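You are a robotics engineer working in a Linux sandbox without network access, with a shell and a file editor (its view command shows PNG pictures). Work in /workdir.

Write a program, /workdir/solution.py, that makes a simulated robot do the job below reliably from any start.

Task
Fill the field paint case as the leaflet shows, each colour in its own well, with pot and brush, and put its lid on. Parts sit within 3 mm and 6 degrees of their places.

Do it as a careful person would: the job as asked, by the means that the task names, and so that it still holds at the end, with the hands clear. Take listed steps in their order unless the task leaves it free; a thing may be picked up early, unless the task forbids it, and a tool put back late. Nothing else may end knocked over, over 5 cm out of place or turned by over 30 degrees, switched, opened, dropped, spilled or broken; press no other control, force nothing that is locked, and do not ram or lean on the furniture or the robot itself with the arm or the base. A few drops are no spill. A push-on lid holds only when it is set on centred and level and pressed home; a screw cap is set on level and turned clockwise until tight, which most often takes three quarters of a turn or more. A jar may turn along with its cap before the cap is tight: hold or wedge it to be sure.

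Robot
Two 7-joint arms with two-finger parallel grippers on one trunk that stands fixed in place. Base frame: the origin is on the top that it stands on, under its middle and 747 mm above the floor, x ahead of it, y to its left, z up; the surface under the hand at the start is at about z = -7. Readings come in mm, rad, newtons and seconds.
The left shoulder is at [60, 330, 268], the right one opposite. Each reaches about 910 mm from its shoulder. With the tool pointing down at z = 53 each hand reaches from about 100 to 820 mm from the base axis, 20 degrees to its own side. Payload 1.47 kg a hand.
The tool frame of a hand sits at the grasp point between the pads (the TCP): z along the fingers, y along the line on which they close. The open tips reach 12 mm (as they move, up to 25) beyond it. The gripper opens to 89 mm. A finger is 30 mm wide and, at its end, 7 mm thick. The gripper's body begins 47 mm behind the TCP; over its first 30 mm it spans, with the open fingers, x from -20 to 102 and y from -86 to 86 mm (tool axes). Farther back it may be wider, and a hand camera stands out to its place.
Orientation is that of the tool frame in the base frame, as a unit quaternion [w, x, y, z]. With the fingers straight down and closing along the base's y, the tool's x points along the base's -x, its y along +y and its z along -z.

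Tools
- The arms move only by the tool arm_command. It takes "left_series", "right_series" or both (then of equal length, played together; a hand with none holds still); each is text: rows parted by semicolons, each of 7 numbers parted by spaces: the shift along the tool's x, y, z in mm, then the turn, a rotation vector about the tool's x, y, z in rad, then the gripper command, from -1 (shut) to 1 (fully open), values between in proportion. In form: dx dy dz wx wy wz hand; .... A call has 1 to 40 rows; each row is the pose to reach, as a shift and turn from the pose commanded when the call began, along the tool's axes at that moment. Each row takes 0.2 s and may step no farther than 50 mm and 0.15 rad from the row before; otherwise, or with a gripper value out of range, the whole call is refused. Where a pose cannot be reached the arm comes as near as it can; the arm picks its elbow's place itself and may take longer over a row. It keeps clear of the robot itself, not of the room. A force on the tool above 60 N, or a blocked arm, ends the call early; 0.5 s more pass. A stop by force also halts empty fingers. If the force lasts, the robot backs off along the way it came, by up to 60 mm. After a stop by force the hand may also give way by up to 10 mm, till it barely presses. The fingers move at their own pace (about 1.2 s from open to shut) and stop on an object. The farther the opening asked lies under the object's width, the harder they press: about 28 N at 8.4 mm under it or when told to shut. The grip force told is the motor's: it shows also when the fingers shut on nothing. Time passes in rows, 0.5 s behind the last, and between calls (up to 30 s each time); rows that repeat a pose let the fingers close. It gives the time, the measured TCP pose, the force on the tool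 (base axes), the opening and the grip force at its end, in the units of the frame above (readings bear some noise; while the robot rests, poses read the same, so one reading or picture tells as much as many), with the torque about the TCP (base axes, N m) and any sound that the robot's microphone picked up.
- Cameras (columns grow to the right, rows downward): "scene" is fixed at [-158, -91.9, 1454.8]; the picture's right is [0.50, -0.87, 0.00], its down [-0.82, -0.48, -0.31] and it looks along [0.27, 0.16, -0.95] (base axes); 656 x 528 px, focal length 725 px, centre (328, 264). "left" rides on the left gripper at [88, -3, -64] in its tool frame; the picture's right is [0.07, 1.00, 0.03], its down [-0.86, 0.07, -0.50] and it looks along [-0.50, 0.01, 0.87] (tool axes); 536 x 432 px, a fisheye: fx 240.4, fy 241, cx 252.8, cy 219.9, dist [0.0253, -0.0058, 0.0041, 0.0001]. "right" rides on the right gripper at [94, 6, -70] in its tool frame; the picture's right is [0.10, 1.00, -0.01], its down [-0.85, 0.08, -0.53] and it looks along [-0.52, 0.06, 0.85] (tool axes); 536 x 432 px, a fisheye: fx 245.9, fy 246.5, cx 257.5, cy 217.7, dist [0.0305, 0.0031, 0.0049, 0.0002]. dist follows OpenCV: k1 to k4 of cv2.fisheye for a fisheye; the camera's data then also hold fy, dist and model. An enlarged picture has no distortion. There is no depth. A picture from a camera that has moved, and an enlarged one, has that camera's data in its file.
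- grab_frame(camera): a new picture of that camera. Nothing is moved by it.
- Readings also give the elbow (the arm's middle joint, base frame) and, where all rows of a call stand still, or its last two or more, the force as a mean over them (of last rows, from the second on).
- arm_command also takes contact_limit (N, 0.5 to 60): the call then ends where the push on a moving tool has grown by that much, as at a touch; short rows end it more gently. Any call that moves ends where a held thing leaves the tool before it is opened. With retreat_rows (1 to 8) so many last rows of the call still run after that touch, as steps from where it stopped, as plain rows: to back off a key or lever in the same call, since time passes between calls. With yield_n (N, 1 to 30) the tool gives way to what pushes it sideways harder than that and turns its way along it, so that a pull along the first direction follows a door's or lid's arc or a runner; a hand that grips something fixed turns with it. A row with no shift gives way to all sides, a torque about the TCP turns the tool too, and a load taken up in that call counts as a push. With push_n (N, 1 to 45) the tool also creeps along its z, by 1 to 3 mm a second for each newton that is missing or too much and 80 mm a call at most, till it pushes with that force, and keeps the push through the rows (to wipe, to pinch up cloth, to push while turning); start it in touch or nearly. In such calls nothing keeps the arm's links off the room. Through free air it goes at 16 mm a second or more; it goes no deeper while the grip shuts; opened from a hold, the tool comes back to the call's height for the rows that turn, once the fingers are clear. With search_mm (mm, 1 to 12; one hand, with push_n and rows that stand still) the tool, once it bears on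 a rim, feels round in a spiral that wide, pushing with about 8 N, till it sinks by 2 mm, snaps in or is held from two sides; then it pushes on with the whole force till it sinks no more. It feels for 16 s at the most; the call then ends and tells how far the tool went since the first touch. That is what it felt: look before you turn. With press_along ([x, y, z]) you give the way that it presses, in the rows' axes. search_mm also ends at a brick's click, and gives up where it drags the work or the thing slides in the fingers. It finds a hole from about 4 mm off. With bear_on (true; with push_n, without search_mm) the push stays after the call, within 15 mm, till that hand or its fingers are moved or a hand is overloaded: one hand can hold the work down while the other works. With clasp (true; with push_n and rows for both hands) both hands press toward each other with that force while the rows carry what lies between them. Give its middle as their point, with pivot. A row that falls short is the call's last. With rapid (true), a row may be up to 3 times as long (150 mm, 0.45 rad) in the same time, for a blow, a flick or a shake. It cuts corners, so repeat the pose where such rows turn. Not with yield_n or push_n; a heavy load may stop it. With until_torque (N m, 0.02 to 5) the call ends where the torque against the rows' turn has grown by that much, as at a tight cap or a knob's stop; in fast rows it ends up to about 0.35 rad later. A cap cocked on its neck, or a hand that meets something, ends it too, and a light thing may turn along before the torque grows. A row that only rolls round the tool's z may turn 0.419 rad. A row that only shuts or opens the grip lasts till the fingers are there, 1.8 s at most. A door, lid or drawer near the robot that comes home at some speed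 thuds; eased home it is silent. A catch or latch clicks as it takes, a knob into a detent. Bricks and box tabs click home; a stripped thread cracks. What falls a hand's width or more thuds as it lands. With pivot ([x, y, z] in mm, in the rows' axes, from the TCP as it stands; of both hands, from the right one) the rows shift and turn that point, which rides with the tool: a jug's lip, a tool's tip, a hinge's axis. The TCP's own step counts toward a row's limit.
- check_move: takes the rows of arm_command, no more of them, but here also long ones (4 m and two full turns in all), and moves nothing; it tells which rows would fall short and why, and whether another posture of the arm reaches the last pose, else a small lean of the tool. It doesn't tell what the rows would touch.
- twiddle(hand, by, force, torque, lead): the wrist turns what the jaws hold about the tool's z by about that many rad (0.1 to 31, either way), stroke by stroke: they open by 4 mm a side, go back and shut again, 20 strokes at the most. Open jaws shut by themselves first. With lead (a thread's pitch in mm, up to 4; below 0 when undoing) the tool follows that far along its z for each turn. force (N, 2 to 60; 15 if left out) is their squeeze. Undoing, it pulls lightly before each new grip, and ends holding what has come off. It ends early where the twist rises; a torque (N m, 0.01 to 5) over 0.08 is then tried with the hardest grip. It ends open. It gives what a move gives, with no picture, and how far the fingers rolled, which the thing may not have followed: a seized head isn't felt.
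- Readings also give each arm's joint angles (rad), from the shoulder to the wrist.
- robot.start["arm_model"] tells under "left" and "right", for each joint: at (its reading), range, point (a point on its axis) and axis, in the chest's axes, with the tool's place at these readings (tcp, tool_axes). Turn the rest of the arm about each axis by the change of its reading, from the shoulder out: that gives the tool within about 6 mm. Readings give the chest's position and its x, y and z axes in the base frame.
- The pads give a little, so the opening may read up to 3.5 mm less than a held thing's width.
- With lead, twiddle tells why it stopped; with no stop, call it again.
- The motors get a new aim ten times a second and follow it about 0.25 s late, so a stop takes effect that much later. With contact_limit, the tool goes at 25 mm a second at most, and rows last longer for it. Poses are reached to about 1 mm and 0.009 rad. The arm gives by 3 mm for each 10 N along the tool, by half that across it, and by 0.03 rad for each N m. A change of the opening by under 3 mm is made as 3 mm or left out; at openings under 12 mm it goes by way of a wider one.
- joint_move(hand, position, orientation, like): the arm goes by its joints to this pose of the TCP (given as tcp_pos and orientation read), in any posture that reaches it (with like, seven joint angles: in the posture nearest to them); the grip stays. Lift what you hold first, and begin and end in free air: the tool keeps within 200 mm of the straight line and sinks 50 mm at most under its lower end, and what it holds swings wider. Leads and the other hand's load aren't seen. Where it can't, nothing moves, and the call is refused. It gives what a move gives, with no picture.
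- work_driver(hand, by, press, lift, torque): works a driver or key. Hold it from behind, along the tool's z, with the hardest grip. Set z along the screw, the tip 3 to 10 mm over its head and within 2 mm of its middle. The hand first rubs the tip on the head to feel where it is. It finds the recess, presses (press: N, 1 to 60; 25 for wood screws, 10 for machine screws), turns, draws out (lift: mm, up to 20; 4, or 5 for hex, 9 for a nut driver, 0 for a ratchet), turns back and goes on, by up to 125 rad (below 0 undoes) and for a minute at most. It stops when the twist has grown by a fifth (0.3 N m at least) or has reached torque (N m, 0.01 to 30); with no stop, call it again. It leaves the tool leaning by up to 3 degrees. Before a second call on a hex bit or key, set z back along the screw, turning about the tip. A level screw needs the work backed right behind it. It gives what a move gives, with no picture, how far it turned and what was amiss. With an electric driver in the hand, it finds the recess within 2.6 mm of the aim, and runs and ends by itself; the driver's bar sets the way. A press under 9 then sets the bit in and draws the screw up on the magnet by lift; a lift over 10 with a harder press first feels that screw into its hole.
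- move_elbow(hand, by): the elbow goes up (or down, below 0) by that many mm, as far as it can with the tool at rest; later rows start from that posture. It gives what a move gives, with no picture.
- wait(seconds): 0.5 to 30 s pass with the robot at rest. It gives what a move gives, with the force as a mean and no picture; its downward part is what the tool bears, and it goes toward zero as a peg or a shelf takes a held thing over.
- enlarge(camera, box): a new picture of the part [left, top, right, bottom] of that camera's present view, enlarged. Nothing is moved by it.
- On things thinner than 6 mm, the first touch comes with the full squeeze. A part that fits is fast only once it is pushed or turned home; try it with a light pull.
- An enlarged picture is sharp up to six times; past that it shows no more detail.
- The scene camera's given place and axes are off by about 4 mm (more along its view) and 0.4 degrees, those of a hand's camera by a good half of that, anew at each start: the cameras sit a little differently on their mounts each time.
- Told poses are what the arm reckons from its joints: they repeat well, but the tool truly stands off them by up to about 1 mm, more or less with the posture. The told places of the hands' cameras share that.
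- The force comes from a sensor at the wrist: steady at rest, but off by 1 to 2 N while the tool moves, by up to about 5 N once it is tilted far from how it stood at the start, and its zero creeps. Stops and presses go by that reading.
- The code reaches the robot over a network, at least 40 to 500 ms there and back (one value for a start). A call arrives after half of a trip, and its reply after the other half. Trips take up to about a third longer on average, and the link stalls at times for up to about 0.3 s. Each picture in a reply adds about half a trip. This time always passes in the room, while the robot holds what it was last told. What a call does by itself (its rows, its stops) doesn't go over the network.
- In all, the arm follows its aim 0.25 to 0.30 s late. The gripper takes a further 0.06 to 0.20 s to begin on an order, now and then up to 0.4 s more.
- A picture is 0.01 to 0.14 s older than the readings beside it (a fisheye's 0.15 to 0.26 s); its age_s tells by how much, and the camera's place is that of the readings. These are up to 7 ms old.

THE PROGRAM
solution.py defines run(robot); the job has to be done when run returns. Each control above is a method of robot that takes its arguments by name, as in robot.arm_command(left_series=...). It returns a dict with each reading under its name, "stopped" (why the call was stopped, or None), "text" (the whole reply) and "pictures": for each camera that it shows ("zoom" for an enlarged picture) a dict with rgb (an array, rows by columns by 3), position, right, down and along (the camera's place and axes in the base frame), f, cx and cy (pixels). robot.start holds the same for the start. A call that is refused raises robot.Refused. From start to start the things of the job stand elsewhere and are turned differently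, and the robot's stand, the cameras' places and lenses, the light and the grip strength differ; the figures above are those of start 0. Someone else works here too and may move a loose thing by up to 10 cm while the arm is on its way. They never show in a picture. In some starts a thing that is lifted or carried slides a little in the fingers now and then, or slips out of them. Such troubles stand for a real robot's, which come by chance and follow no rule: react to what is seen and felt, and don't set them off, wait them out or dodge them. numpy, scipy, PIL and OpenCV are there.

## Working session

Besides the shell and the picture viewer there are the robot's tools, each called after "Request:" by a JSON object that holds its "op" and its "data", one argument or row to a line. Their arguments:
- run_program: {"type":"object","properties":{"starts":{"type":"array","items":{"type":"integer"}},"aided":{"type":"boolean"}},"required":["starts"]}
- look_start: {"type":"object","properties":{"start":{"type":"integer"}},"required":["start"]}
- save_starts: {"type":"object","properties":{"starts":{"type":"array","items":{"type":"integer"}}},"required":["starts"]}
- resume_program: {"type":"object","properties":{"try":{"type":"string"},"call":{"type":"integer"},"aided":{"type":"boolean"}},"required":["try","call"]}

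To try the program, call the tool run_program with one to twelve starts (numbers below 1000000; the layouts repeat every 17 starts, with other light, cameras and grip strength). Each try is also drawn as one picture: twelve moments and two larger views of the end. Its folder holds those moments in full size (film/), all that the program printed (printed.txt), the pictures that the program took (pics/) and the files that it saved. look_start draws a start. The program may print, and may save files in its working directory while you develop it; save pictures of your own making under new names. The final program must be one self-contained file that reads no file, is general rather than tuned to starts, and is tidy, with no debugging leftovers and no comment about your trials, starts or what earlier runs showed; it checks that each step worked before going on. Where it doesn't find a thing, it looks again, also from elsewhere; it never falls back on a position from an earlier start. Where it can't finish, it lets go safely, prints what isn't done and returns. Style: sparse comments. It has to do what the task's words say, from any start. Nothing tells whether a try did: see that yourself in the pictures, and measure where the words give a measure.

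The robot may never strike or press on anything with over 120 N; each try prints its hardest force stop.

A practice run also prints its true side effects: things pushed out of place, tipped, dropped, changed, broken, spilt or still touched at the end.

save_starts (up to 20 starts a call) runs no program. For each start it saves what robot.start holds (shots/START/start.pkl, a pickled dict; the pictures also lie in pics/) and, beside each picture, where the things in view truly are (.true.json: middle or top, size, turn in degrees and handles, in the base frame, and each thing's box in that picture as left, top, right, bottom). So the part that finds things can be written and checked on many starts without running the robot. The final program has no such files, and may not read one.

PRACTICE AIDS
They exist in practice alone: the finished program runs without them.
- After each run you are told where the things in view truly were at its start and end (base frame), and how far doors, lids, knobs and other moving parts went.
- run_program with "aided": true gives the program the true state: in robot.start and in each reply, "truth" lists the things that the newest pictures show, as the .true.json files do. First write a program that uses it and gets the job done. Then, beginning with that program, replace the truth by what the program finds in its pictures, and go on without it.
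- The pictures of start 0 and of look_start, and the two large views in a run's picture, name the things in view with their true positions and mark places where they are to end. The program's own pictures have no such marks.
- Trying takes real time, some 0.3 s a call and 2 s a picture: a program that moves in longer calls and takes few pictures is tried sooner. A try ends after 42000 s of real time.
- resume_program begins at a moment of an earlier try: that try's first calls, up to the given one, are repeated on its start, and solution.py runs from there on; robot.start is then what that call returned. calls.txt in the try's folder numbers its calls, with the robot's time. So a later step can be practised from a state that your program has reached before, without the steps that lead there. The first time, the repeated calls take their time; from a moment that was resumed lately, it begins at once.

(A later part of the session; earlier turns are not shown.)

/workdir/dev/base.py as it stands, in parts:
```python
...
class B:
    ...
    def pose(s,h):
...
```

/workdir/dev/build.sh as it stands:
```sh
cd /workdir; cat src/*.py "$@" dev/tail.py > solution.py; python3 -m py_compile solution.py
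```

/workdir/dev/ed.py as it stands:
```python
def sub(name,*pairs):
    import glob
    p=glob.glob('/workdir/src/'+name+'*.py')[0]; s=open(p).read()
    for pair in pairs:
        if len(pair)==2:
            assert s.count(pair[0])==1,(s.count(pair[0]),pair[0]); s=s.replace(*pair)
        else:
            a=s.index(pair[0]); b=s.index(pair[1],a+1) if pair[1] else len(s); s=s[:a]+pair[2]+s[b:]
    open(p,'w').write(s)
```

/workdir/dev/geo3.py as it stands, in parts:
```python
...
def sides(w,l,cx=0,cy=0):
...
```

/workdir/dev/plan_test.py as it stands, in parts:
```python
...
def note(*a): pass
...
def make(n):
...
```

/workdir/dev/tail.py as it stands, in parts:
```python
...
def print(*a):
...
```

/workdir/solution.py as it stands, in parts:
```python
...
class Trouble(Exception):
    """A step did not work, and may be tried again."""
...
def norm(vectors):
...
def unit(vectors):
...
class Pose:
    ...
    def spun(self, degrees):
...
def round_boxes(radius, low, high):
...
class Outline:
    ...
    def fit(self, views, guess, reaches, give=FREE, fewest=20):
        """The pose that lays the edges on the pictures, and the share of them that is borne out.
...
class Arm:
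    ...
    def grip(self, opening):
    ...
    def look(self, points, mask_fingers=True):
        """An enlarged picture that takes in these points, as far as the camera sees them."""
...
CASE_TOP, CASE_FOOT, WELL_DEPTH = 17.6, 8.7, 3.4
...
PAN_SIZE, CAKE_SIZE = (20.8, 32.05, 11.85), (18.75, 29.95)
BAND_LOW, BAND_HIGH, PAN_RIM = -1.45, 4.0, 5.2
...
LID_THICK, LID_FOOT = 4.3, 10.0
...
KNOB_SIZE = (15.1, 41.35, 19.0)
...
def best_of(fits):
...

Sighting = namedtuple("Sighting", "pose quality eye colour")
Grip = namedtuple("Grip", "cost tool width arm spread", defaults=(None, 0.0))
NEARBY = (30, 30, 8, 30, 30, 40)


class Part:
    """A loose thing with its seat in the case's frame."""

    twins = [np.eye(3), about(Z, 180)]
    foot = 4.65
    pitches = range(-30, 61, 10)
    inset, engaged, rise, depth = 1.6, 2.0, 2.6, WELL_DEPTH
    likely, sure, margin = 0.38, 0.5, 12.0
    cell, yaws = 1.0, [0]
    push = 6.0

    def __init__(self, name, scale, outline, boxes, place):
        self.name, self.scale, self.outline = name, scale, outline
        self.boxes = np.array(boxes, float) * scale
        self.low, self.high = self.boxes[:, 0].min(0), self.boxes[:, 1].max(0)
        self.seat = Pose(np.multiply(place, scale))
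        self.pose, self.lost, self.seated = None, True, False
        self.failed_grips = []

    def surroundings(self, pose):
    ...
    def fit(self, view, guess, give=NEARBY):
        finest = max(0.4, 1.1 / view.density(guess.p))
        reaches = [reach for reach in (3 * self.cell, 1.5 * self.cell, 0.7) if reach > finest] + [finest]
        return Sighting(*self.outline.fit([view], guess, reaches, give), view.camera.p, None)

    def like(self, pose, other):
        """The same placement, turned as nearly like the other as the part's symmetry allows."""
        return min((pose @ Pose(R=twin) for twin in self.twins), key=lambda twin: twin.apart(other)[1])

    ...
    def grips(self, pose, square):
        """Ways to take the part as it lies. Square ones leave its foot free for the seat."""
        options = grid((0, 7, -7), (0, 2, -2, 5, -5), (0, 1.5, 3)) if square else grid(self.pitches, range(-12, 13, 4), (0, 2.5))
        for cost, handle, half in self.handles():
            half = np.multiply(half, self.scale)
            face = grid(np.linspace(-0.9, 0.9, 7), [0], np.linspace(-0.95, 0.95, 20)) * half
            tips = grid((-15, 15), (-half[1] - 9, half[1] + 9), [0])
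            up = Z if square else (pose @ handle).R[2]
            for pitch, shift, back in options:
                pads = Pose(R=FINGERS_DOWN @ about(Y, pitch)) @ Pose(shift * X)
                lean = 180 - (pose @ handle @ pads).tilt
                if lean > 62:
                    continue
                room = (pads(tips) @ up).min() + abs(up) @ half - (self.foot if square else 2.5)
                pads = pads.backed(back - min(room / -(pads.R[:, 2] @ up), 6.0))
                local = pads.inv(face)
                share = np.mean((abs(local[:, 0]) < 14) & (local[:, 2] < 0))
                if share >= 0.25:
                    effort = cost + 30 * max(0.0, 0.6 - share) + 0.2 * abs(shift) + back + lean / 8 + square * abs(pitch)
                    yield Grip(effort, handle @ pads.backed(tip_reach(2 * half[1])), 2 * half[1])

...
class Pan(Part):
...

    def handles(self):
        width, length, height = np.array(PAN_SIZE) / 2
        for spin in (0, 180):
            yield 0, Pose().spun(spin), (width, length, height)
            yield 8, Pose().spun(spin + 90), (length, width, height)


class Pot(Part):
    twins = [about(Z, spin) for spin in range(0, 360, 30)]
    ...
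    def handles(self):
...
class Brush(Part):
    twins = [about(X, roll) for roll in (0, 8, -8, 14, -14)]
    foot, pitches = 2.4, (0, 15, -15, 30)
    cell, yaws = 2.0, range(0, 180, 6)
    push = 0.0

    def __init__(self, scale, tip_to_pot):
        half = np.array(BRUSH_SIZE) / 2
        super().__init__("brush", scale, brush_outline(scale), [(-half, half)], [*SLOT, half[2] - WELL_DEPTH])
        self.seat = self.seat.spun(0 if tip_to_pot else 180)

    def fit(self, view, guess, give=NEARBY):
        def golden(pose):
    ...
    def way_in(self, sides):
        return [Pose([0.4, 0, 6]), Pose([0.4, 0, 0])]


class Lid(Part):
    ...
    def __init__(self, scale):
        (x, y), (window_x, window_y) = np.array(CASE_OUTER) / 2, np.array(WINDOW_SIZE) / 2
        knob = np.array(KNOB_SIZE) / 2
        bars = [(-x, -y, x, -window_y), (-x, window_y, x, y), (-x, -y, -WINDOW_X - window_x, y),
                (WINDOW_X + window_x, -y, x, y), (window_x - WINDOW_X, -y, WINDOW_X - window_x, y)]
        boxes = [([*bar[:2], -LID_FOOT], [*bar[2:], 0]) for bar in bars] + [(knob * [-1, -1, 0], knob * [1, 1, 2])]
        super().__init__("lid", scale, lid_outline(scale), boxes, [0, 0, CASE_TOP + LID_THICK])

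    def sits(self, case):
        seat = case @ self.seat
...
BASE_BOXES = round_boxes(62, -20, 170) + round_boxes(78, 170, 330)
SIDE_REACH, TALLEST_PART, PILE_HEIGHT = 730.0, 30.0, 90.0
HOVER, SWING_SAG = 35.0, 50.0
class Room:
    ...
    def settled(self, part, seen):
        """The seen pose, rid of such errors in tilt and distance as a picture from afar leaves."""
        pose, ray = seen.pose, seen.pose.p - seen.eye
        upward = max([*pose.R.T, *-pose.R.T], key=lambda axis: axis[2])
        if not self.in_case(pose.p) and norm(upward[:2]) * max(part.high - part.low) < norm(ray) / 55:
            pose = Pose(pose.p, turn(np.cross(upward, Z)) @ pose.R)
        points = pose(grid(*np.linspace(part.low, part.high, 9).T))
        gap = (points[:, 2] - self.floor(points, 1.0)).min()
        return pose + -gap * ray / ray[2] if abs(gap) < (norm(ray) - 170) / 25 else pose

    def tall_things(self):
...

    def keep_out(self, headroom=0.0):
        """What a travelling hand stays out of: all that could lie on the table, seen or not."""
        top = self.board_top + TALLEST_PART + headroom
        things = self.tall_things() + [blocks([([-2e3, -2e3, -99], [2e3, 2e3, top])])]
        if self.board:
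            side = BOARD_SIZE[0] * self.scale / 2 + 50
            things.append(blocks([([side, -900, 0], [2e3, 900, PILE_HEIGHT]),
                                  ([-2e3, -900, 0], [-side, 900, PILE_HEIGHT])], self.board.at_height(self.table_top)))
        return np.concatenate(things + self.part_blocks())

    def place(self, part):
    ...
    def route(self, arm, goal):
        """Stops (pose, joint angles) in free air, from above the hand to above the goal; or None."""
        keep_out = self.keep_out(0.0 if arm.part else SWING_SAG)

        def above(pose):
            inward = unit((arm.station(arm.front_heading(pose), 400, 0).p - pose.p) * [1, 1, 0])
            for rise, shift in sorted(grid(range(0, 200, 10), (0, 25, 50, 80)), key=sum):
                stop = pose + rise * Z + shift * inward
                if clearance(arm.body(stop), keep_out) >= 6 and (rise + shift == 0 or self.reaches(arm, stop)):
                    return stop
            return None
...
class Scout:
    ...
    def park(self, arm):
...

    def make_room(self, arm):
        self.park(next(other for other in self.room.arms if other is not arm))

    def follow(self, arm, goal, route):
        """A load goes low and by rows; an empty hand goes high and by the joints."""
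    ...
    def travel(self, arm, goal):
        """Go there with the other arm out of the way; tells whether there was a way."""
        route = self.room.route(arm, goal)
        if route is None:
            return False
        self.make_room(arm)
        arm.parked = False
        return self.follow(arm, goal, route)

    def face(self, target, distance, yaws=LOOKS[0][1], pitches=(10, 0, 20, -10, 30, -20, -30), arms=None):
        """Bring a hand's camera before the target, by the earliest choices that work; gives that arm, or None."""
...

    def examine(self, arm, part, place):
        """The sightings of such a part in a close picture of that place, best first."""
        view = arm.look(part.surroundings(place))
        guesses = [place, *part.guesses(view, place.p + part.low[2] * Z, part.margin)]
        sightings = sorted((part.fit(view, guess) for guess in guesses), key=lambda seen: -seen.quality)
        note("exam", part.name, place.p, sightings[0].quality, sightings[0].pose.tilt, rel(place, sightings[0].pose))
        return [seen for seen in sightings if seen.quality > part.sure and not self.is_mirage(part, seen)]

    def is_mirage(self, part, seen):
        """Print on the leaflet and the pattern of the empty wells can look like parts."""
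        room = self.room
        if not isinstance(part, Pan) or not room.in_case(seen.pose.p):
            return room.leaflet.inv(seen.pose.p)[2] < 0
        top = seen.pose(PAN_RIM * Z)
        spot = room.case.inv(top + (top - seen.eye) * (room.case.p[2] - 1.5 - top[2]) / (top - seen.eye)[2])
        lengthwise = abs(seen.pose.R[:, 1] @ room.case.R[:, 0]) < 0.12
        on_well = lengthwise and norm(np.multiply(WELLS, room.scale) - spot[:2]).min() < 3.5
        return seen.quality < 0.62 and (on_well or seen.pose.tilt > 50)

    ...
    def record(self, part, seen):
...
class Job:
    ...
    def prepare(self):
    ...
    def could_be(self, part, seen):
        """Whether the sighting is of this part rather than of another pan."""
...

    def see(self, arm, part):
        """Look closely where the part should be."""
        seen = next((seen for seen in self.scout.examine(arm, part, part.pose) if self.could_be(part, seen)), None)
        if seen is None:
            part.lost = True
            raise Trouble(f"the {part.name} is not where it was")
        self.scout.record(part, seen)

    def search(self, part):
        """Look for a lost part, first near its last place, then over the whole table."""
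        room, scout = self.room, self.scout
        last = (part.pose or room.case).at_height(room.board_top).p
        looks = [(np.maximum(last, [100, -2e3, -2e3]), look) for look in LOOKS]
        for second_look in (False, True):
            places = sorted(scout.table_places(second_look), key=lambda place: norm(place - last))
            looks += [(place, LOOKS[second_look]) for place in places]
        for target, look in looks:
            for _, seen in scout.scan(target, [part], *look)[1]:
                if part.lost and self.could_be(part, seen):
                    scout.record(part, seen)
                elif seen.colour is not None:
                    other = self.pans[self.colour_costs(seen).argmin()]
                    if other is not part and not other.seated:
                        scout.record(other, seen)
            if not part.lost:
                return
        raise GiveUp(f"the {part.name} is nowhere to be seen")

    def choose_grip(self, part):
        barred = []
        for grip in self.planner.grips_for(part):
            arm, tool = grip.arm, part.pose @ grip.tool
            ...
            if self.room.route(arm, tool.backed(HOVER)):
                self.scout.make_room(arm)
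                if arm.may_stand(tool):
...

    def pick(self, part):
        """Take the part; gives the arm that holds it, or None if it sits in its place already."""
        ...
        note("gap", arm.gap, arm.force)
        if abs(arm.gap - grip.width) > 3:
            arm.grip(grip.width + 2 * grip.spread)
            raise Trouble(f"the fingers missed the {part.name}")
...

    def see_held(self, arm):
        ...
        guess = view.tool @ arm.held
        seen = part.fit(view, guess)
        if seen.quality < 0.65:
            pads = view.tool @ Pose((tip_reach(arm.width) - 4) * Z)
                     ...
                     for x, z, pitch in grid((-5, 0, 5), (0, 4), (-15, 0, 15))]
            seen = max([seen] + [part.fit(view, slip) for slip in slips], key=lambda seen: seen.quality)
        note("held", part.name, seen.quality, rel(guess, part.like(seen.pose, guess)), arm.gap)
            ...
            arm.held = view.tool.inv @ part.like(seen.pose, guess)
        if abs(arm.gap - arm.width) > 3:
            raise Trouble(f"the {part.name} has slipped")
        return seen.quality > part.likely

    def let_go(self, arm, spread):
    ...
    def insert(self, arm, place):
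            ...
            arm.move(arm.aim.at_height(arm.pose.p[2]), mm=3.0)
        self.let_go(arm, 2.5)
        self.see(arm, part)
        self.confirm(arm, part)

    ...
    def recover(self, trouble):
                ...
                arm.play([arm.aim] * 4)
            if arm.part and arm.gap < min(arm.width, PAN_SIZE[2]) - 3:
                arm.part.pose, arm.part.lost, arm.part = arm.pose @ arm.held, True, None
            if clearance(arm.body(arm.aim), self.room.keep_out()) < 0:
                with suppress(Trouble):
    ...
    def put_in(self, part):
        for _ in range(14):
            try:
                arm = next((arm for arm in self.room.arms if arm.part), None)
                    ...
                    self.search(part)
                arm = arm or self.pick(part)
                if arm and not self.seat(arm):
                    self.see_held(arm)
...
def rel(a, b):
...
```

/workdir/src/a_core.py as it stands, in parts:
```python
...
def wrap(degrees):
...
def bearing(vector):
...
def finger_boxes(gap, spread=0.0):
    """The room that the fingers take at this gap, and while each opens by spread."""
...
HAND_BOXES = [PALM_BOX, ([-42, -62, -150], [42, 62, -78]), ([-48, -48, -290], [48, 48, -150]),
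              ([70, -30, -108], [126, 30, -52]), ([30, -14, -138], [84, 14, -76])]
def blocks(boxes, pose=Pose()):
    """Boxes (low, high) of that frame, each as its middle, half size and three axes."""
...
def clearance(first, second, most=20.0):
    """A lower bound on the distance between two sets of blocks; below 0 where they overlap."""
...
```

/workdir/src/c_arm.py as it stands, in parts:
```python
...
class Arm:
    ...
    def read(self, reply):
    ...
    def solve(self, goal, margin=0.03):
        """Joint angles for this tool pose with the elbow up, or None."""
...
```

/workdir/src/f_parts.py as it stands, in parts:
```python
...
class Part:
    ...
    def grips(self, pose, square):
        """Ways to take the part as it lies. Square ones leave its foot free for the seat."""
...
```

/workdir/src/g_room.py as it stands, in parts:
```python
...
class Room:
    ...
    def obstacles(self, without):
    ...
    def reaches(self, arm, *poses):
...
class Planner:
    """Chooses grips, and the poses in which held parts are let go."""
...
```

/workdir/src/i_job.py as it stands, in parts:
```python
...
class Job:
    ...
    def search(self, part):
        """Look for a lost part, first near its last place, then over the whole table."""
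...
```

View /tmp/a.png

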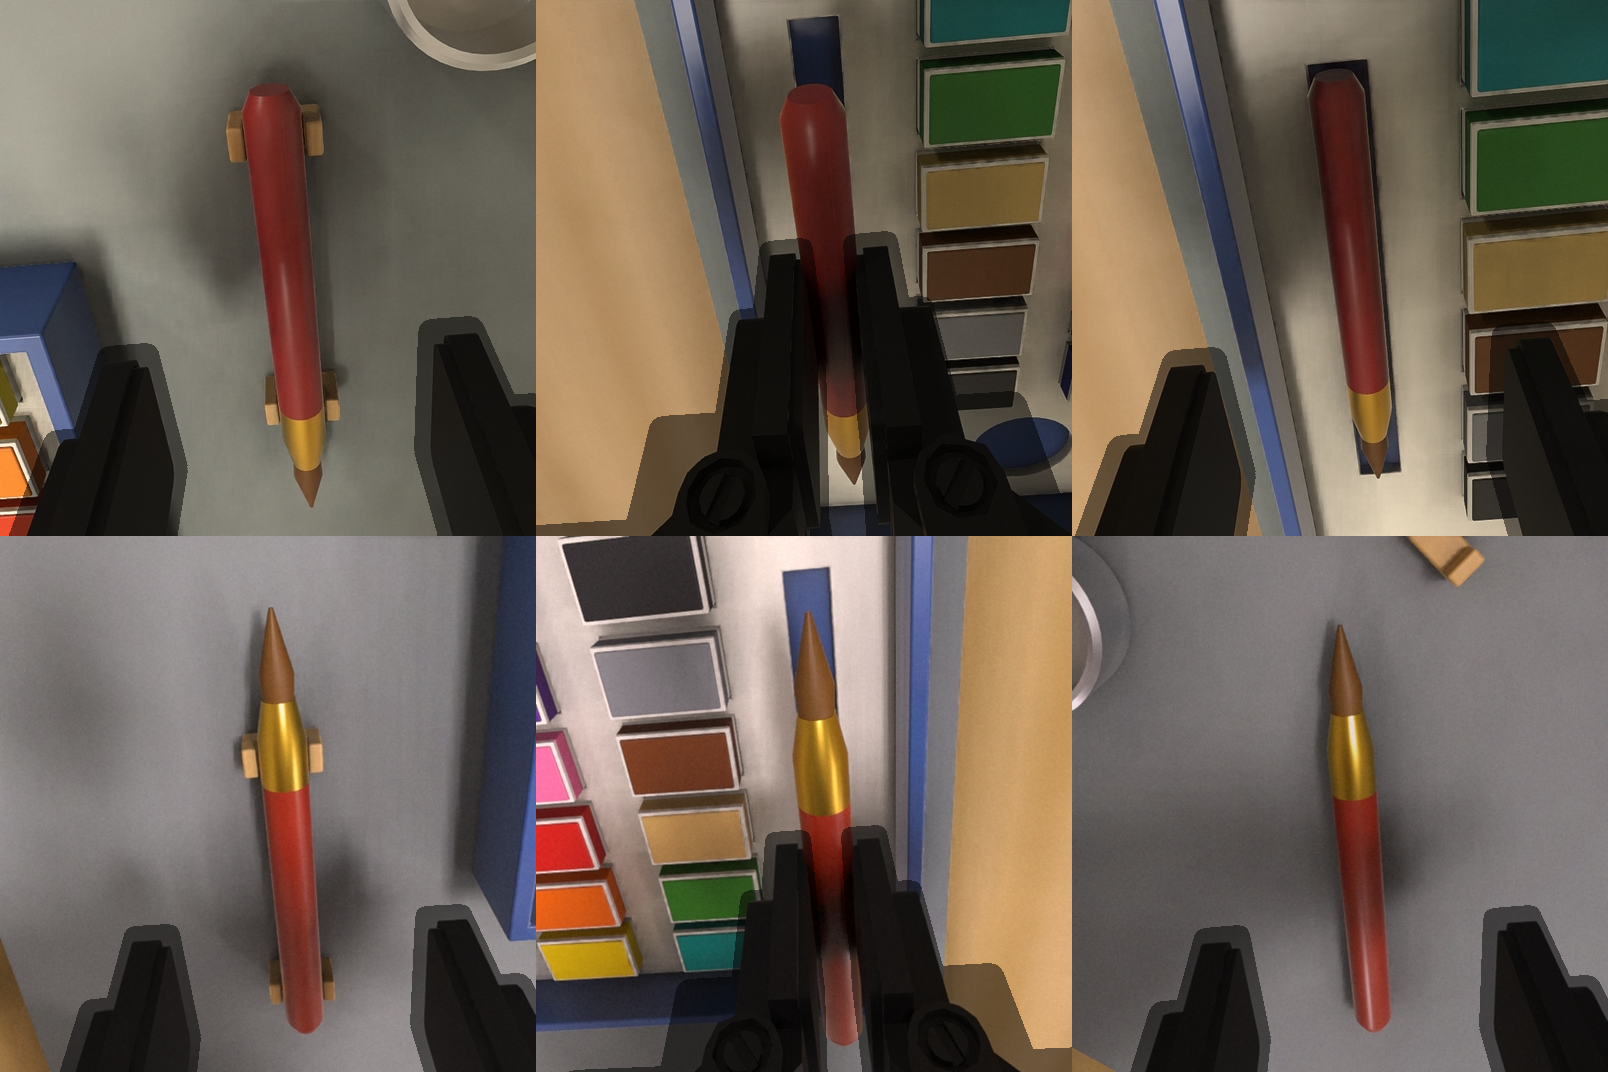

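```bash
cd /workdir && grep -h "held pan\|insert\|wiggle\|SEATED\|left the tool\|pressed" runs/018_start13/notes.txt | grep -v TROUBLE| cut -c1-100 | head -48;  grep -h "held pan" runs/018_start[27]/notes.txt runs/016*/notes.txt | python3 -c "
import sys,re,numpy as np
A=np.array([[float(x) for x in re.search(r'\[(.*)\]',l).group(1).split()]+[float(l.split()[5])] for l in sys.stdin]); print(len(A),A.mean(0).round(2),A.std(0).round(2),abs(A).max(0),A[:,6].min())"
```

```text
#152 t213 STOP stopped in row 6 (left hand): the held thing left the tool; the commanded pose is now
#174 t240 held pan 1 0.78 [-0.7 -0.2 -0.4 -0.   0.2  0.1] 32.00
#177 t249 insert pan 1 0.51 [ 1.6 -0.5  1.8] [ 1.2  0.7  0.5  0.2 -0.1 -0.2]
#178 t250 pressed 0.21 [1.6 0.3 6.8] 32.00
#184 t256 SEATED pan 1 [ 0.3 -0.4  0.9  0.  -0.6  0. ]
#199 t278 STOP stopped in row 5 (right hand): the held thing left the tool; the commanded pose is no
#221 t309 held pan 2 0.68 [-0.8  0.3 -0.3 -0.3  0.7 -0. ] 32.00
#224 t317 insert pan 2 0.08 [-2.3 -2.3  1.1] [-0.9 -0.6  0.1 -0.1  0.1  0. ]
#225 t319 pressed 0.08 [-1.4 -0.3  0.5] 32.00
#231 t325 SEATED pan 2 [-0.5 -0.4  0.5 -0.2  0.6 -0. ]
#247 t347 held pan 3 0.74 [-2.1  0.2 -1.3 -0.2  0.6  0.1] 32.00
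#250 t356 insert pan 3 2.27 [-1.1 -3.9  7.1] [-0.3 -0.8  2.3 -0.   0.2  0. ]
#251 t359 wiggle 1.97 [-1.5 -4.3  5.6] [-0.5 -0.4  2.   0.1  0.3  0. ]
#255 t363 held pan 3 0.70 [ 0.4  0.   0.5  0.1 -0.1 -0.2] 32.00
#258 t371 insert pan 3 -0.18 [-1.4 -1.8  1.7] [-0.4  0.  -0.2  0.  -0.1  0.1]
#259 t373 pressed -0.08 [-0.9 -1.1  0.9] 32.00
#265 t379 SEATED pan 3 [-0.6  0.1  0.5 -0.2  0.5 -0.1]
#305 t474 held pan 4 0.69 [-0.5  0.2 -0.4 -0.6  2.2  1. ] 32.00
#328 t514 held pan 4 0.66 [-1.2  0.3 -1.8  1.   0.8 -1. ] 32.00
#331 t523 insert pan 4 -0.02 [-2.7 -0.2  2.7] [-0.   0.5 -0.  -0.   0.   0.2]
#332 t525 pressed -0.03 [-0.9 -0.3  0.9] 32.00
#338 t531 SEATED pan 4 [-0.2  0.1  0.6 -0.1  0.4 -0.1]
#357 t560 held pan 5 0.75 [ 0.8  0.1 -0.8 -0.4 -0.1 -0.4] 32.00
#360 t569 insert pan 5 2.15 [-1.   1.5  5.2] [-0.2  0.1  2.2  0.  -0.3 -0.3]
#361 t572 wiggle 2.24 [-1.2  1.8  5.3] [-0.1  0.   2.2  0.1  0.  -0.3]
#365 t577 held pan 5 0.80 [-0.2  0.  -2.3  0.1  0.3  0.2] 32.00
#368 t585 insert pan 5 0.37 [0.5 0.7 1.1] [ 0.2 -0.4  0.4 -0.1 -0.1 -0. ]
#369 t586 pressed 0.28 [0.1 0.5 1.4] 32.00
#375 t592 SEATED pan 5 [ 0.9  0.   0.8  0.  -0.7 -0. ]
#391 t615 held pan 6 0.74 [ 0.7  0.1 -0.9  0.  -0.1  0.3] 32.00
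#394 t624 insert pan 6 0.19 [ 0.2 -0.2  0.8] [ 0.2  0.4  0.2  0.2 -0.1  0.1]
#395 t625 pressed 0.09 [ 0.2 -0.1  1.1] 32.00
#401 t631 SEATED pan 6 [ 0.2  0.2  0.9  0.1 -0.7 -0.3]
#417 t656 held pan 7 0.78 [ 0.9  0.3 -0.9 -0.  -0.7  0.1] 32.00
#420 t664 insert pan 7 0.15 [-1.   0.3  1. ] [ 0.3  0.7  0.1  0.  -0.2  0.1]
#421 t666 pressed 0.05 [-0.6  0.5  1. ] 32.00
#427 t672 SEATED pan 7 [ 0.9  0.2  0.5 -0.  -0.8  0.1]
#445 t700 held pan 8 0.63 [-0.9  0.2 -0.9 -0.5  0.6  0.2] 32.00
#448 t708 insert pan 8 -0.44 [ 0.1 -0.4  0.7] [-1.   0.4 -0.4 -0.1  0.1  0. ]
#449 t710 pressed -0.84 [-1.1 -1.3  4.6] 32.00
#455 t715 SEATED pan 8 [-0.6 -0.4  0.6 -0.3  0.6 -0.5]
#471 t739 held pan 9 0.71 [-1.7  0.2 -0.9 -0.9  0.4  0.5] 32.00
#474 t748 insert pan 9 0.21 [-1.1 -2.   0.9] [-0.4 -0.3  0.2  0.1  0.3  0.2]
#475 t749 pressed -0.29 [-0.8 -0.8  1.2] 32.00
#481 t755 SEATED pan 9 [-0.5  0.4  0.5 -0.2  0.4 -0.6]
#497 t777 held pan 10 0.66 [-2.   0.3 -2.7  0.   0.7 -0. ] 32.00
#500 t780 held pan 10 0.64 [-0.2 -0.  -0.2 -0.1  0.1  0.1] 32.00
#503 t788 insert pan 10 -0.45 [-0.2 -2.6 -0.5] [-0.9  0.1 -0.4  0.1 -0.  -0. ]
36 [-0.27  0.02 -1.01  0.13  0.16  0.01  0.69] [1.09 0.23 0.43 0.5  0.47 0.56 0.05] [3.9  0.5  2.3  1.2  1.8  1.2  0.78] 0.56
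```

```bash
cd /workdir && grep -A12 "SEATED pan 8" runs/018_start2/notes.txt | cut -c1-250; cat > /tmp/t.py <<'E'
import sys; sys.argv=sys.argv[:1]
exec(open('/workdir/dev/plan_test.py').read())
room=make(2); pl=Planner(room); p=room.parts[8]
for q in room.parts[:8]: q.seated=True
a=room.arms[0]; obs=room.obstacles(p); seen={}
for g in p.grips(p.pose,False):
    tool=p.pose@g.tool; key=(round(g.width),round(wrap(bearing(tool.R[:,1])-90)),tuple(tool.R[:,2].round(2)))
    c=clearance(blocks(finger_boxes(g.width,3)+HAND_BOXES,tool),obs)
    if c>seen.get(key,(-99,))[0]: seen[key]=(c,[bool(room.reaches(b,tool)) for b in room.arms],a.solve(tool,-1),[round(float(clearance(blocks([b],tool),obs))) for b in HAND_BOXES])
for k,v in seen.items():
    if v[0]>-15: print(k[:2],np.array(k[2]),round(v[0],1),*v[1:])
E
python3 /tmp/t.py
```

```text
#417 t490 SEATED pan 8 [-0.1 -0.6  1.   0.2  0.9  0.4]
#421 t497 CHECK left hand would fall short: row 1 (row 1: the arm would meet the other arm; short by 21.0 mm and 0.017 rad; no clear posture reaches the last pose from here; it does with the tool turned by [-0.209, -
#421 t497 no stand left 32.23
#421 t497 TROUBLE there is no room to take the pan 9
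#426 t504 exam pan 9 [ 123.26 -251.92    3.57] 0.67 0.25 [-0.2  0.9 -1.9  1.5  2.2  0.1]
#429 t509 CHECK left hand would fall short: row 1 (row 1: the arm would meet the other arm; short by 21.0 mm and 0.017 rad; no clear posture reaches the last pose from here; it does with the tool turned by [-0.192, -
#429 t509 no stand left 32.24
#429 t509 TROUBLE there is no room to take the pan 9
#434 t515 exam pan 9 [ 123.45 -251.74    3.6 ] 0.66 0.23 [-0.2  1.  -2.2  1.6  2.  -0. ]
#437 t520 CHECK left hand would fall short: row 1 (row 1: the arm would meet the other arm; short by 21.0 mm and 0.017 rad; no clear posture reaches the last pose from here; it does with the tool turned by [-0.192, -
#437 t520 no stand left 32.24
#437 t520 TROUBLE there is no room to take the pan 9
#442 t526 exam pan 9 [ 123.48 -251.66    3.7 ] 0.68 0.23 [-0.3  1.  -2.1  1.7  2.4  0.1]
(33, -51) [ 0.4  -0.5  -0.77] -10.2 [True, True] [ 1.7  -0.25  0.    3.09 -0.42  0.97 -0.19] [-6, -3, -1, -10, 20]
(21, -141) [-0.27 -0.22 -0.94] -0.0 [False, True] [ 0.79 -0.56  0.    3.19  0.05  0.85  0.07] [20, 20, 20, 0, 20]
(21, -141) [-0.13 -0.11 -0.98] 2.5 [False, True] [ 0.81 -0.92  0.    3.35  0.03  0.89  0.11] [20, 8, 3, 20, 20]
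```

```bash
cd /workdir && cat > /tmp/e.py <<'E'
exec(open('/workdir/dev/ed.py').read())
sub('f',('NEARBY = (30, 30, 8, 30, 30, 40)\n','NEARBY, SAME_HEIGHT = (30, 30, 8, 30, 30, 40), (30, 30, 0.4, 0.4, 0.4, 40)\n'),
('''    cell, yaws = 1.0, [0]
''','''    cell, finest, yaws, give = 1.0, 0.4, [0], NEARBY
'''),
('''    cell, yaws = 2.0, range(0, 180, 6)
''','''    cell, finest, yaws, give = 2.0, 1.0, range(0, 180, 6), SAME_HEIGHT
'''),
('max(0.4, 1.1 / view','max(self.finest, 1.1 / view'),
('''        self.failed_grips = []
''','''        self.thickness = min(self.high - self.low)
        self.failed_grips = []
'''),
('(0, 1.5, 3)) if square','(0, 1, 2, 3)) if square'),
('in self.handles():','in self.handles(square):'),
('''    def handles(self):
        width, length, height = np.array(PAN_SIZE) / 2
''','''    def handles(self, square):
        """Places for the pads: the cost, a frame whose y is the closing line, and half the size there."""
        width, length, height = np.array(PAN_SIZE) / 2
'''),
('''            yield 8, Pose().spun(spin + 90), (length, width, height)
''','''            yield 8, Pose().spun(spin + 90), (length, width, height)
            for side in () if square else (-1, 1):
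                yield 25, Pose().spun(spin + side * bearing((length, width))), (4, np.hypot(width, length), height)
'''),
('''    def handles(self):
        for twin''','''    def handles(self, square):
        for twin'''),
('''    def handles(self):
        for x, spin''','''    def handles(self, square):
        for x, spin'''),
('''    def handles(self):
        width, length, height = np.array(KNOB''','''    def handles(self, square):
        width, length, height = np.array(KNOB'''),
('foot, pitches = 2.4,','foot, pitches = 1.4,'),
('''[0, 0, CASE_TOP + LID_THICK])
''','''[0, 0, CASE_TOP + LID_THICK])
        self.thickness = KNOB_SIZE[0] * scale
'''),
('''        return [Pose([0.4, 0, 6]), Pose([0.4, 0, 0])]''','''        return [Pose([0.4, 0, 6]), Pose([0.4, 0, -0.7])]'''))
sub('g',('''    def keep_out(self, headroom=0.0):''','''    def other(self, arm):
        return self.arms[arm is self.arms[0]]

    def keep_out(self, arm, headroom=0.0):'''),
('''        things = self.tall_things() + [blocks([([-2e3, -2e3, -99], [2e3, 2e3, top])])]
''','''        things = self.tall_things() + [blocks([([-2e3, -2e3, -99], [2e3, 2e3, top])]),
                                       blocks(SHOULDER_BOXES, Pose(self.other(arm).shoulder))]
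'''),
('self.keep_out(0.0 if','self.keep_out(arm, 0.0 if'),
('SIDE_REACH, TALLEST','SHOULDER_BOXES = round_boxes(96, -100, 100)\nSIDE_REACH, TALLEST'))
sub('h',('''    def make_room(self, arm):
        self.park(next(other for other in self.room.arms if other is not arm))

''',''),('self.make_room(arm)','self.park(self.room.other(arm))'),
('    def examine(self','    def is_mirage','''    def examine(self, arm, part, place, give=NEARBY):
        """The sightings of such a part in a close picture of that place, best first."""
        view = arm.look(part.surroundings(place))
        guesses = [place, *part.guesses(view, place.p + part.low[2] * Z, part.margin)]
        sightings = sorted((part.fit(view, guess, give) for guess in guesses), key=lambda seen: -seen.quality)
        note("exam", part.name, place.p, sightings[0].quality, sightings[0].pose.tilt, rel(place, sightings[0].pose))
        return [seen for seen in sightings if seen.quality > part.sure and not self.is_mirage(part, seen)]

'''),('''(top - seen.eye) * (room.case.p[2] - 1.5 - top[2]) / (top - seen.eye)[2])''','''ray * (room.case.p[2] - 1.5 - top[2]) / ray[2])'''),
('''        top = seen.pose(PAN_RIM * Z)
''','''        top = seen.pose(PAN_RIM * Z)
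        ray = top - seen.view.camera.p
'''))
sub('g',('seen.pose.p - seen.eye','seen.pose.p - seen.view.camera.p'))
sub('f',('"pose quality eye colour"','"pose quality view colour"'),('reaches, give), view.camera.p, None)','reaches, give), view, None)'),
('''    def like(self, pose, other):
        """The same''','''    def crossed(self, sightings):
        """One sighting out of several from different sides, which fix the part's height."""
        best = max(sightings, key=lambda seen: seen.quality)
        rays = [unit(seen.pose.p - seen.view.camera.p) for seen in sightings]
        across = [1.01 * np.eye(3) - np.outer(ray, ray) for ray in rays]
        middle = np.linalg.solve(sum(across), sum(weight @ seen.pose.p for weight, seen in zip(across, sightings)))
        reaches = (4 * self.cell, 2 * self.cell, self.cell, max(self.finest, 0.5))
        pose, quality = best_of(self.outline.fit([seen.view for seen in sightings], Pose(middle, one.pose.R), reaches)
                                for one in sightings)
        note("crossed", len(sightings), pose.p, quality, rel(best.pose, self.like(pose, best.pose)))
        return best._replace(pose=pose, quality=quality) if quality > self.sure else best

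    def like(self, pose, other):
        """The same'''))
sub('i',('self.scout.make_room(arm)','self.scout.park(self.room.other(arm))'),('self.room.keep_out())','self.room.keep_out(arm))'),
('    def see(self, arm, part):','    def search(','''    def sighting(self, arm, part, give):
        return next((seen for seen in self.scout.examine(arm, part, part.pose, give) if self.could_be(part, seen)), None)

    def believe(self, part, seen):
        if seen is None:
            part.lost = True
            raise Trouble(f"the {part.name} is not where it was")
        self.scout.record(part, seen)

    def see(self, arm, part):
        """Look closely where the part should be."""
        self.believe(part, self.sighting(arm, part, part.give))

    def study(self, part):
        """Look at the part from two sides."""
        sightings = []
        for side in (-1, 1):
            arm = self.scout.face(part.pose.p, 170 + norm(part.high), side * np.array([50, 80, 25, 110, 0]))
            seen = arm and self.sighting(arm, part, NEARBY)
            sightings += [seen] if seen else []
        if sightings:
            self.believe(part, part.crossed(sightings))

'''),
('''        if abs(arm.gap - grip.width) > 3:
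            arm.grip(''','''        if not part.thickness - 3.5 < arm.gap < grip.width + 3:
            arm.grip('''),
('        seen = part.fit(view, guess)\n        if seen.quality < 0.65:','        seen = part.fit(view, guess, part.give)\n        if seen.quality < 0.55:'),
('part.fit(view, slip)','part.fit(view, slip, part.give)'),
('''        if abs(arm.gap - arm.width) > 3:
            raise Trouble(f"the {part.name} has slipped")
        return seen.quality > part.likely
''','''        if arm.gap < part.thickness - 3.5:
            raise Trouble(f"the {part.name} has slipped out")
        return seen.quality > part.likely and abs(arm.gap - arm.width) < 3.5
'''),
('arm.gap < min(arm.width, PAN_SIZE[2]) - 3:','arm.gap < arm.part.thickness - 3.5:'),
('''        self.let_go(arm, 2.5)
''','''        self.let_go(arm, 2.5)
        part.pose = part.like(self.room.case @ part.seat, part.pose)
'''),
('''        for _ in range(14):
''','''        for attempt in range(14):
'''),
('''                arm = arm or self.pick(part)
''','''                if arm is None and (attempt or part.give is SAME_HEIGHT):
                    self.study(part)
                arm = arm or self.pick(part)
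'''))
E
python3 /tmp/e.py && cat > dev/exp6.py <<'E'

def work(self):
    self.prepare()
    for part in self.room.parts[8:9] + self.room.parts[12:]:
        self.put_in(part)
    for arm in self.room.arms:
        self.scout.park(arm)
Job.work = work
E
sh dev/build.sh dev/exp6.py; python3 dev/plan_test.py 2 13 7; cat > dev/lint.py <<'E'
import ast,builtins,symtable,re,sys
s=open('/workdir/solution.py').read(); t=symtable.symtable(s,'s','exec'); G={x.get_name() for x in t.get_symbols() if x.is_assigned() or x.is_imported() or x.is_namespace()}|set(dir(builtins))|{'REC'}
def walk(t):
    for x in t.get_symbols():
        if x.is_global() and x.get_name() not in G: print('undefined',x.get_name(),'in',t.get_name())
    for c in t.get_children(): walk(c)
walk(t)
T=ast.parse(s); defs={n.name for n in ast.walk(T) if isinstance(n,ast.FunctionDef)}|{n.attr for n in ast.walk(T) if isinstance(n,ast.Attribute) and isinstance(n.ctx,ast.Store)}|{n.id for n in ast.walk(T) if isinstance(n,ast.Name) and isinstance(n.ctx,ast.Store)}
for n in ast.walk(T):
    if isinstance(n,ast.Attribute) and re.search(r'(self|arm|room|scout|part|planner|view)$',ast.unparse(n.value)) and n.attr not in defs: print('no attribute',ast.unparse(n))
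for d in defs:
    if len(re.findall(r'\b'+d+r'\b',s))==1 and not d.startswith('_'): print('unused',d)
E
echo "python3 dev/lint.py" >> dev/build.sh; python3 dev/lint.py
```

```text
2 l4 r23 r5 r5 r15(137,-413 lean30)>r5 r8 r16(168,57 lean0)>l5 r5 l32(122,-254 lean10)>l10 l5 l6 l3 l6 l5 r5 5s
13 l4 r6 r10 l8 l12 l5 l7 r5 r10 r6 r5 r20(188,249 lean10)>l5 l5 l5 r6 3s
7 r11 l7 l6 r15NOROUTE(34,-211 lean30)>NOROUTEr7 r16(168,-264 lean30)>r7 l6 l7 l6 r5 l12 l9 l6 r6 l5 r6 23s
```

Request:
{"op": "run_program", "data": {
  "starts": [2,13,1],
  "aided": true
}}

```text
start 2: the program ran to its end; ended at 891 s after 465 calls; force stops 0; side effects: none; picture: runs/019_start2/film.png
truly, at the start (base frame, mm): large yellow paint pan middle [209.0, 156.0, 10.0], turned 174.0 degrees; large orange paint pan middle [253.0, -380.0, 10.0], turned 28.0 degrees; large red paint pan middle [147.0, -2.0, -1.0], turned 49.0 degrees; large pink paint pan middle [282.0, -361.0, 10.0], turned 32.0 degrees; large purple paint pan middle [137.0, -413.0, -1.0], turned 120.0 degrees; large blue paint pan middle [252.0, -437.0, 10.0], turned -86.0 degrees; large teal paint pan middle [168.0, 57.0, -1.0], turned -141.0 degrees; large green paint pan middle [172.0, -139.0, -1.0], turned -1.0 degrees; large beige paint pan middle [122.0, -254.0, -1.0], turned -51.0 degrees; large brown paint pan middle [250.0, 67.0, 10.0], turned 173.0 degrees; large grey paint pan middle [370.0, 129.0, 10.0], turned -135.0 degrees; large black paint pan middle [275.0, 264.0, 6.0], turned -3.0 degrees; steel water pot middle [451.0, 125.0, 14.0], turned -134.0 degrees; red travel brush middle [417.0, 19.0, 15.0], turned -86.0 degrees; paint case lid middle [432.0, -353.0, 19.0], turned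 102.0 degrees; paint work board middle [359.0, -125.0, 4.0], turned -86.0 degrees
truly, at the end (base frame, mm): large yellow paint pan middle [209.0, 156.0, 10.0], turned 174.0 degrees; large orange paint pan middle [253.0, -380.0, 10.0], turned 28.0 degrees; large red paint pan middle [147.0, -2.0, -1.0], turned 49.0 degrees; large pink paint pan middle [282.0, -361.0, 10.0], turned 32.0 degrees; large purple paint pan middle [137.0, -413.0, -1.0], turned 120.0 degrees; large blue paint pan middle [252.0, -437.0, 10.0], turned -86.0 degrees; large teal paint pan middle [168.0, 57.0, -1.0], turned -141.0 degrees; large green paint pan middle [172.0, -139.0, -1.0], turned -1.0 degrees; large beige paint pan middle [122.0, -254.0, -1.0], turned -51.0 degrees; large brown paint pan middle [250.0, 67.0, 10.0], turned 173.0 degrees; large grey paint pan middle [370.0, 129.0, 10.0], turned -135.0 degrees; large black paint pan middle [275.0, 264.0, 6.0], turned -3.0 degrees; steel water pot middle [451.0, 125.0, 14.0], turned -134.0 degrees; red travel brush middle [417.0, 19.0, 15.0], turned -86.0 degrees; paint case lid middle [432.0, -353.0, 19.0], turned 102.0 degrees; paint case leaflet middle [634.0, -94.0, 126.0], turned -87.0 degrees
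  raise GiveUp(f"the {part.name} would not go into its place")
<run_path>.GiveUp: the pan 9 would not go into its place

real 995 s, cpu 308 s, 280 MB

start 13: the program ran to its end; ended at 720 s after 517 calls; force stops 0; side effects: none; picture: runs/019_start13/film.png
truly, at the start (base frame, mm): large yellow paint pan middle [340.0, 212.0, 15.0], turned -11.0 degrees; large orange paint pan middle [361.0, -422.0, 15.0], turned -48.0 degrees; large red paint pan middle [218.0, 215.0, 15.0], turned -30.0 degrees; large pink paint pan middle [229.0, -302.0, 5.0], turned -82.0 degrees; large purple paint pan middle [234.0, -244.0, 5.0], turned -90.0 degrees; large blue paint pan middle [124.0, -6.0, 5.0], turned 102.0 degrees; large teal paint pan middle [334.0, 278.0, 10.0], turned -136.0 degrees; large green paint pan middle [364.0, -342.0, 15.0], turned -138.0 degrees; large beige paint pan middle [210.0, -63.0, 5.0], turned -159.0 degrees; large brown paint pan middle [242.0, 83.0, 15.0], turned -144.0 degrees; large grey paint pan middle [331.0, -283.0, 15.0], turned 31.0 degrees; large black paint pan middle [188.0, 249.0, 5.0], turned -89.0 degrees; steel water pot middle [464.0, 165.0, 19.0], turned -179.0 degrees; red travel brush middle [436.0, 37.0, 21.0], turned -79.0 degrees; paint case lid middle [517.0, -349.0, 24.0], turned 108.0 degrees; field paint case middle [326.0, -90.0, 23.0], turned -79.0 degrees
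truly, at the end (base frame, mm): large yellow paint pan middle [340.0, 212.0, 15.0], turned -11.0 degrees; large orange paint pan middle [361.0, -422.0, 15.0], turned -48.0 degrees; large red paint pan middle [218.0, 214.0, 15.0], turned -30.0 degrees; large pink paint pan middle [229.0, -302.0, 5.0], turned -82.0 degrees; large purple paint pan middle [234.0, -244.0, 5.0], turned -90.0 degrees; large blue paint pan middle [124.0, -6.0, 5.0], turned 102.0 degrees; large teal paint pan middle [334.0, 279.0, 10.0], turned -135.0 degrees; large green paint pan middle [364.0, -342.0, 15.0], turned -138.0 degrees; large beige paint pan middle [308.0, -48.0, 20.0], turned -79.0 degrees; large brown paint pan middle [242.0, 83.0, 15.0], turned -144.0 degrees; large grey paint pan middle [331.0, -283.0, 15.0], turned 31.0 degrees; large black paint pan middle [188.0, 249.0, 5.0], turned -89.0 degrees; steel water pot middle [464.0, 165.0, 19.0], turned -179.0 degrees; red travel brush middle [340.0, 119.0, 15.0], turned -37.0 degrees; paint case lid middle [517.0, -350.0, 24.0], turned 108.0 degrees; field paint case middle [325.0, -90.0, 23.0], turned -79.0 degrees
  raise GiveUp(f"the {part.name} would not go into its place")
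<run_path>.GiveUp: the brush would not go into its place

real 785 s, cpu 29 s, 284 MB

start 1: the program ran to its end; ended at 535 s after 435 calls; force stops 0; side effects: none; picture: runs/019_start1/film.png
truly, at the start (base frame, mm): large yellow paint pan middle [305.0, 667.0, 7.0], turned 85.0 degrees; large orange paint pan middle [97.0, 122.0, 2.0], turned -118.0 degrees; large red paint pan middle [198.0, -51.0, 13.0], turned -71.0 degrees; large pink paint pan middle [286.0, 15.0, 13.0], turned 97.0 degrees; large purple paint pan middle [250.0, 134.0, 13.0], turned 126.0 degrees; large blue paint pan middle [362.0, 630.0, 13.0], turned 10.0 degrees; large teal paint pan middle [137.0, 482.0, 2.0], turned 35.0 degrees; large green paint pan middle [266.0, 522.0, 13.0], turned 5.0 degrees; large beige paint pan middle [331.0, 493.0, 13.0], turned 39.0 degrees; large brown paint pan middle [249.0, 683.0, 7.0], turned 72.0 degrees; large grey paint pan middle [141.0, 28.0, 2.0], turned -73.0 degrees; large black paint pan middle [249.0, -85.0, 13.0], turned 15.0 degrees; steel water pot middle [459.0, 550.0, 17.0], turned 59.0 degrees; red travel brush middle [441.0, 396.0, 14.0], turned 102.0 degrees; paint case lid middle [404.0, 31.0, 22.0], turned 92.0 degrees; paint case leaflet middle [622.0, 248.0, 129.0], turned -94.0 degrees
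truly, at the end (base frame, mm): large yellow paint pan middle [305.0, 667.0, 7.0], turned 86.0 degrees; large orange paint pan middle [97.0, 122.0, 2.0], turned -118.0 degrees; large red paint pan middle [198.0, -51.0, 13.0], turned -71.0 degrees; large pink paint pan middle [286.0, 15.0, 13.0], turned 97.0 degrees; large purple paint pan middle [250.0, 134.0, 13.0], turned 126.0 degrees; large blue paint pan middle [362.0, 630.0, 13.0], turned 10.0 degrees; large teal paint pan middle [137.0, 482.0, 2.0], turned 35.0 degrees; large green paint pan middle [266.0, 522.0, 13.0], turned 5.0 degrees; large beige paint pan middle [280.0, 352.0, 17.0], turned 86.0 degrees; large brown paint pan middle [249.0, 683.0, 7.0], turned 72.0 degrees; large grey paint pan middle [141.0, 28.0, 2.0], turned -73.0 degrees; large black paint pan middle [249.0, -85.0, 13.0], turned 15.0 degrees; steel water pot middle [296.0, 220.0, 22.0], turned 24.0 degrees; red travel brush middle [237.0, 342.0, 17.0], turned -94.0 degrees; paint case lid middle [286.0, 306.0, 43.0], turned 86.0 degrees; teal t-shirt middle [422.0, 863.0, 26.0], its own corners (two of the hem, then the upper outer ends) [[346.0, 889.0, -2.0], [409.0, 835.0, 1.0], [404.0, 779.0, -3.0], [374.0, 956.0, -3.0]], the middle of its top edge [518.0, 831.0, 5.0], 18% lying open
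real 640 s, cpu 45 s, 282 MB
```

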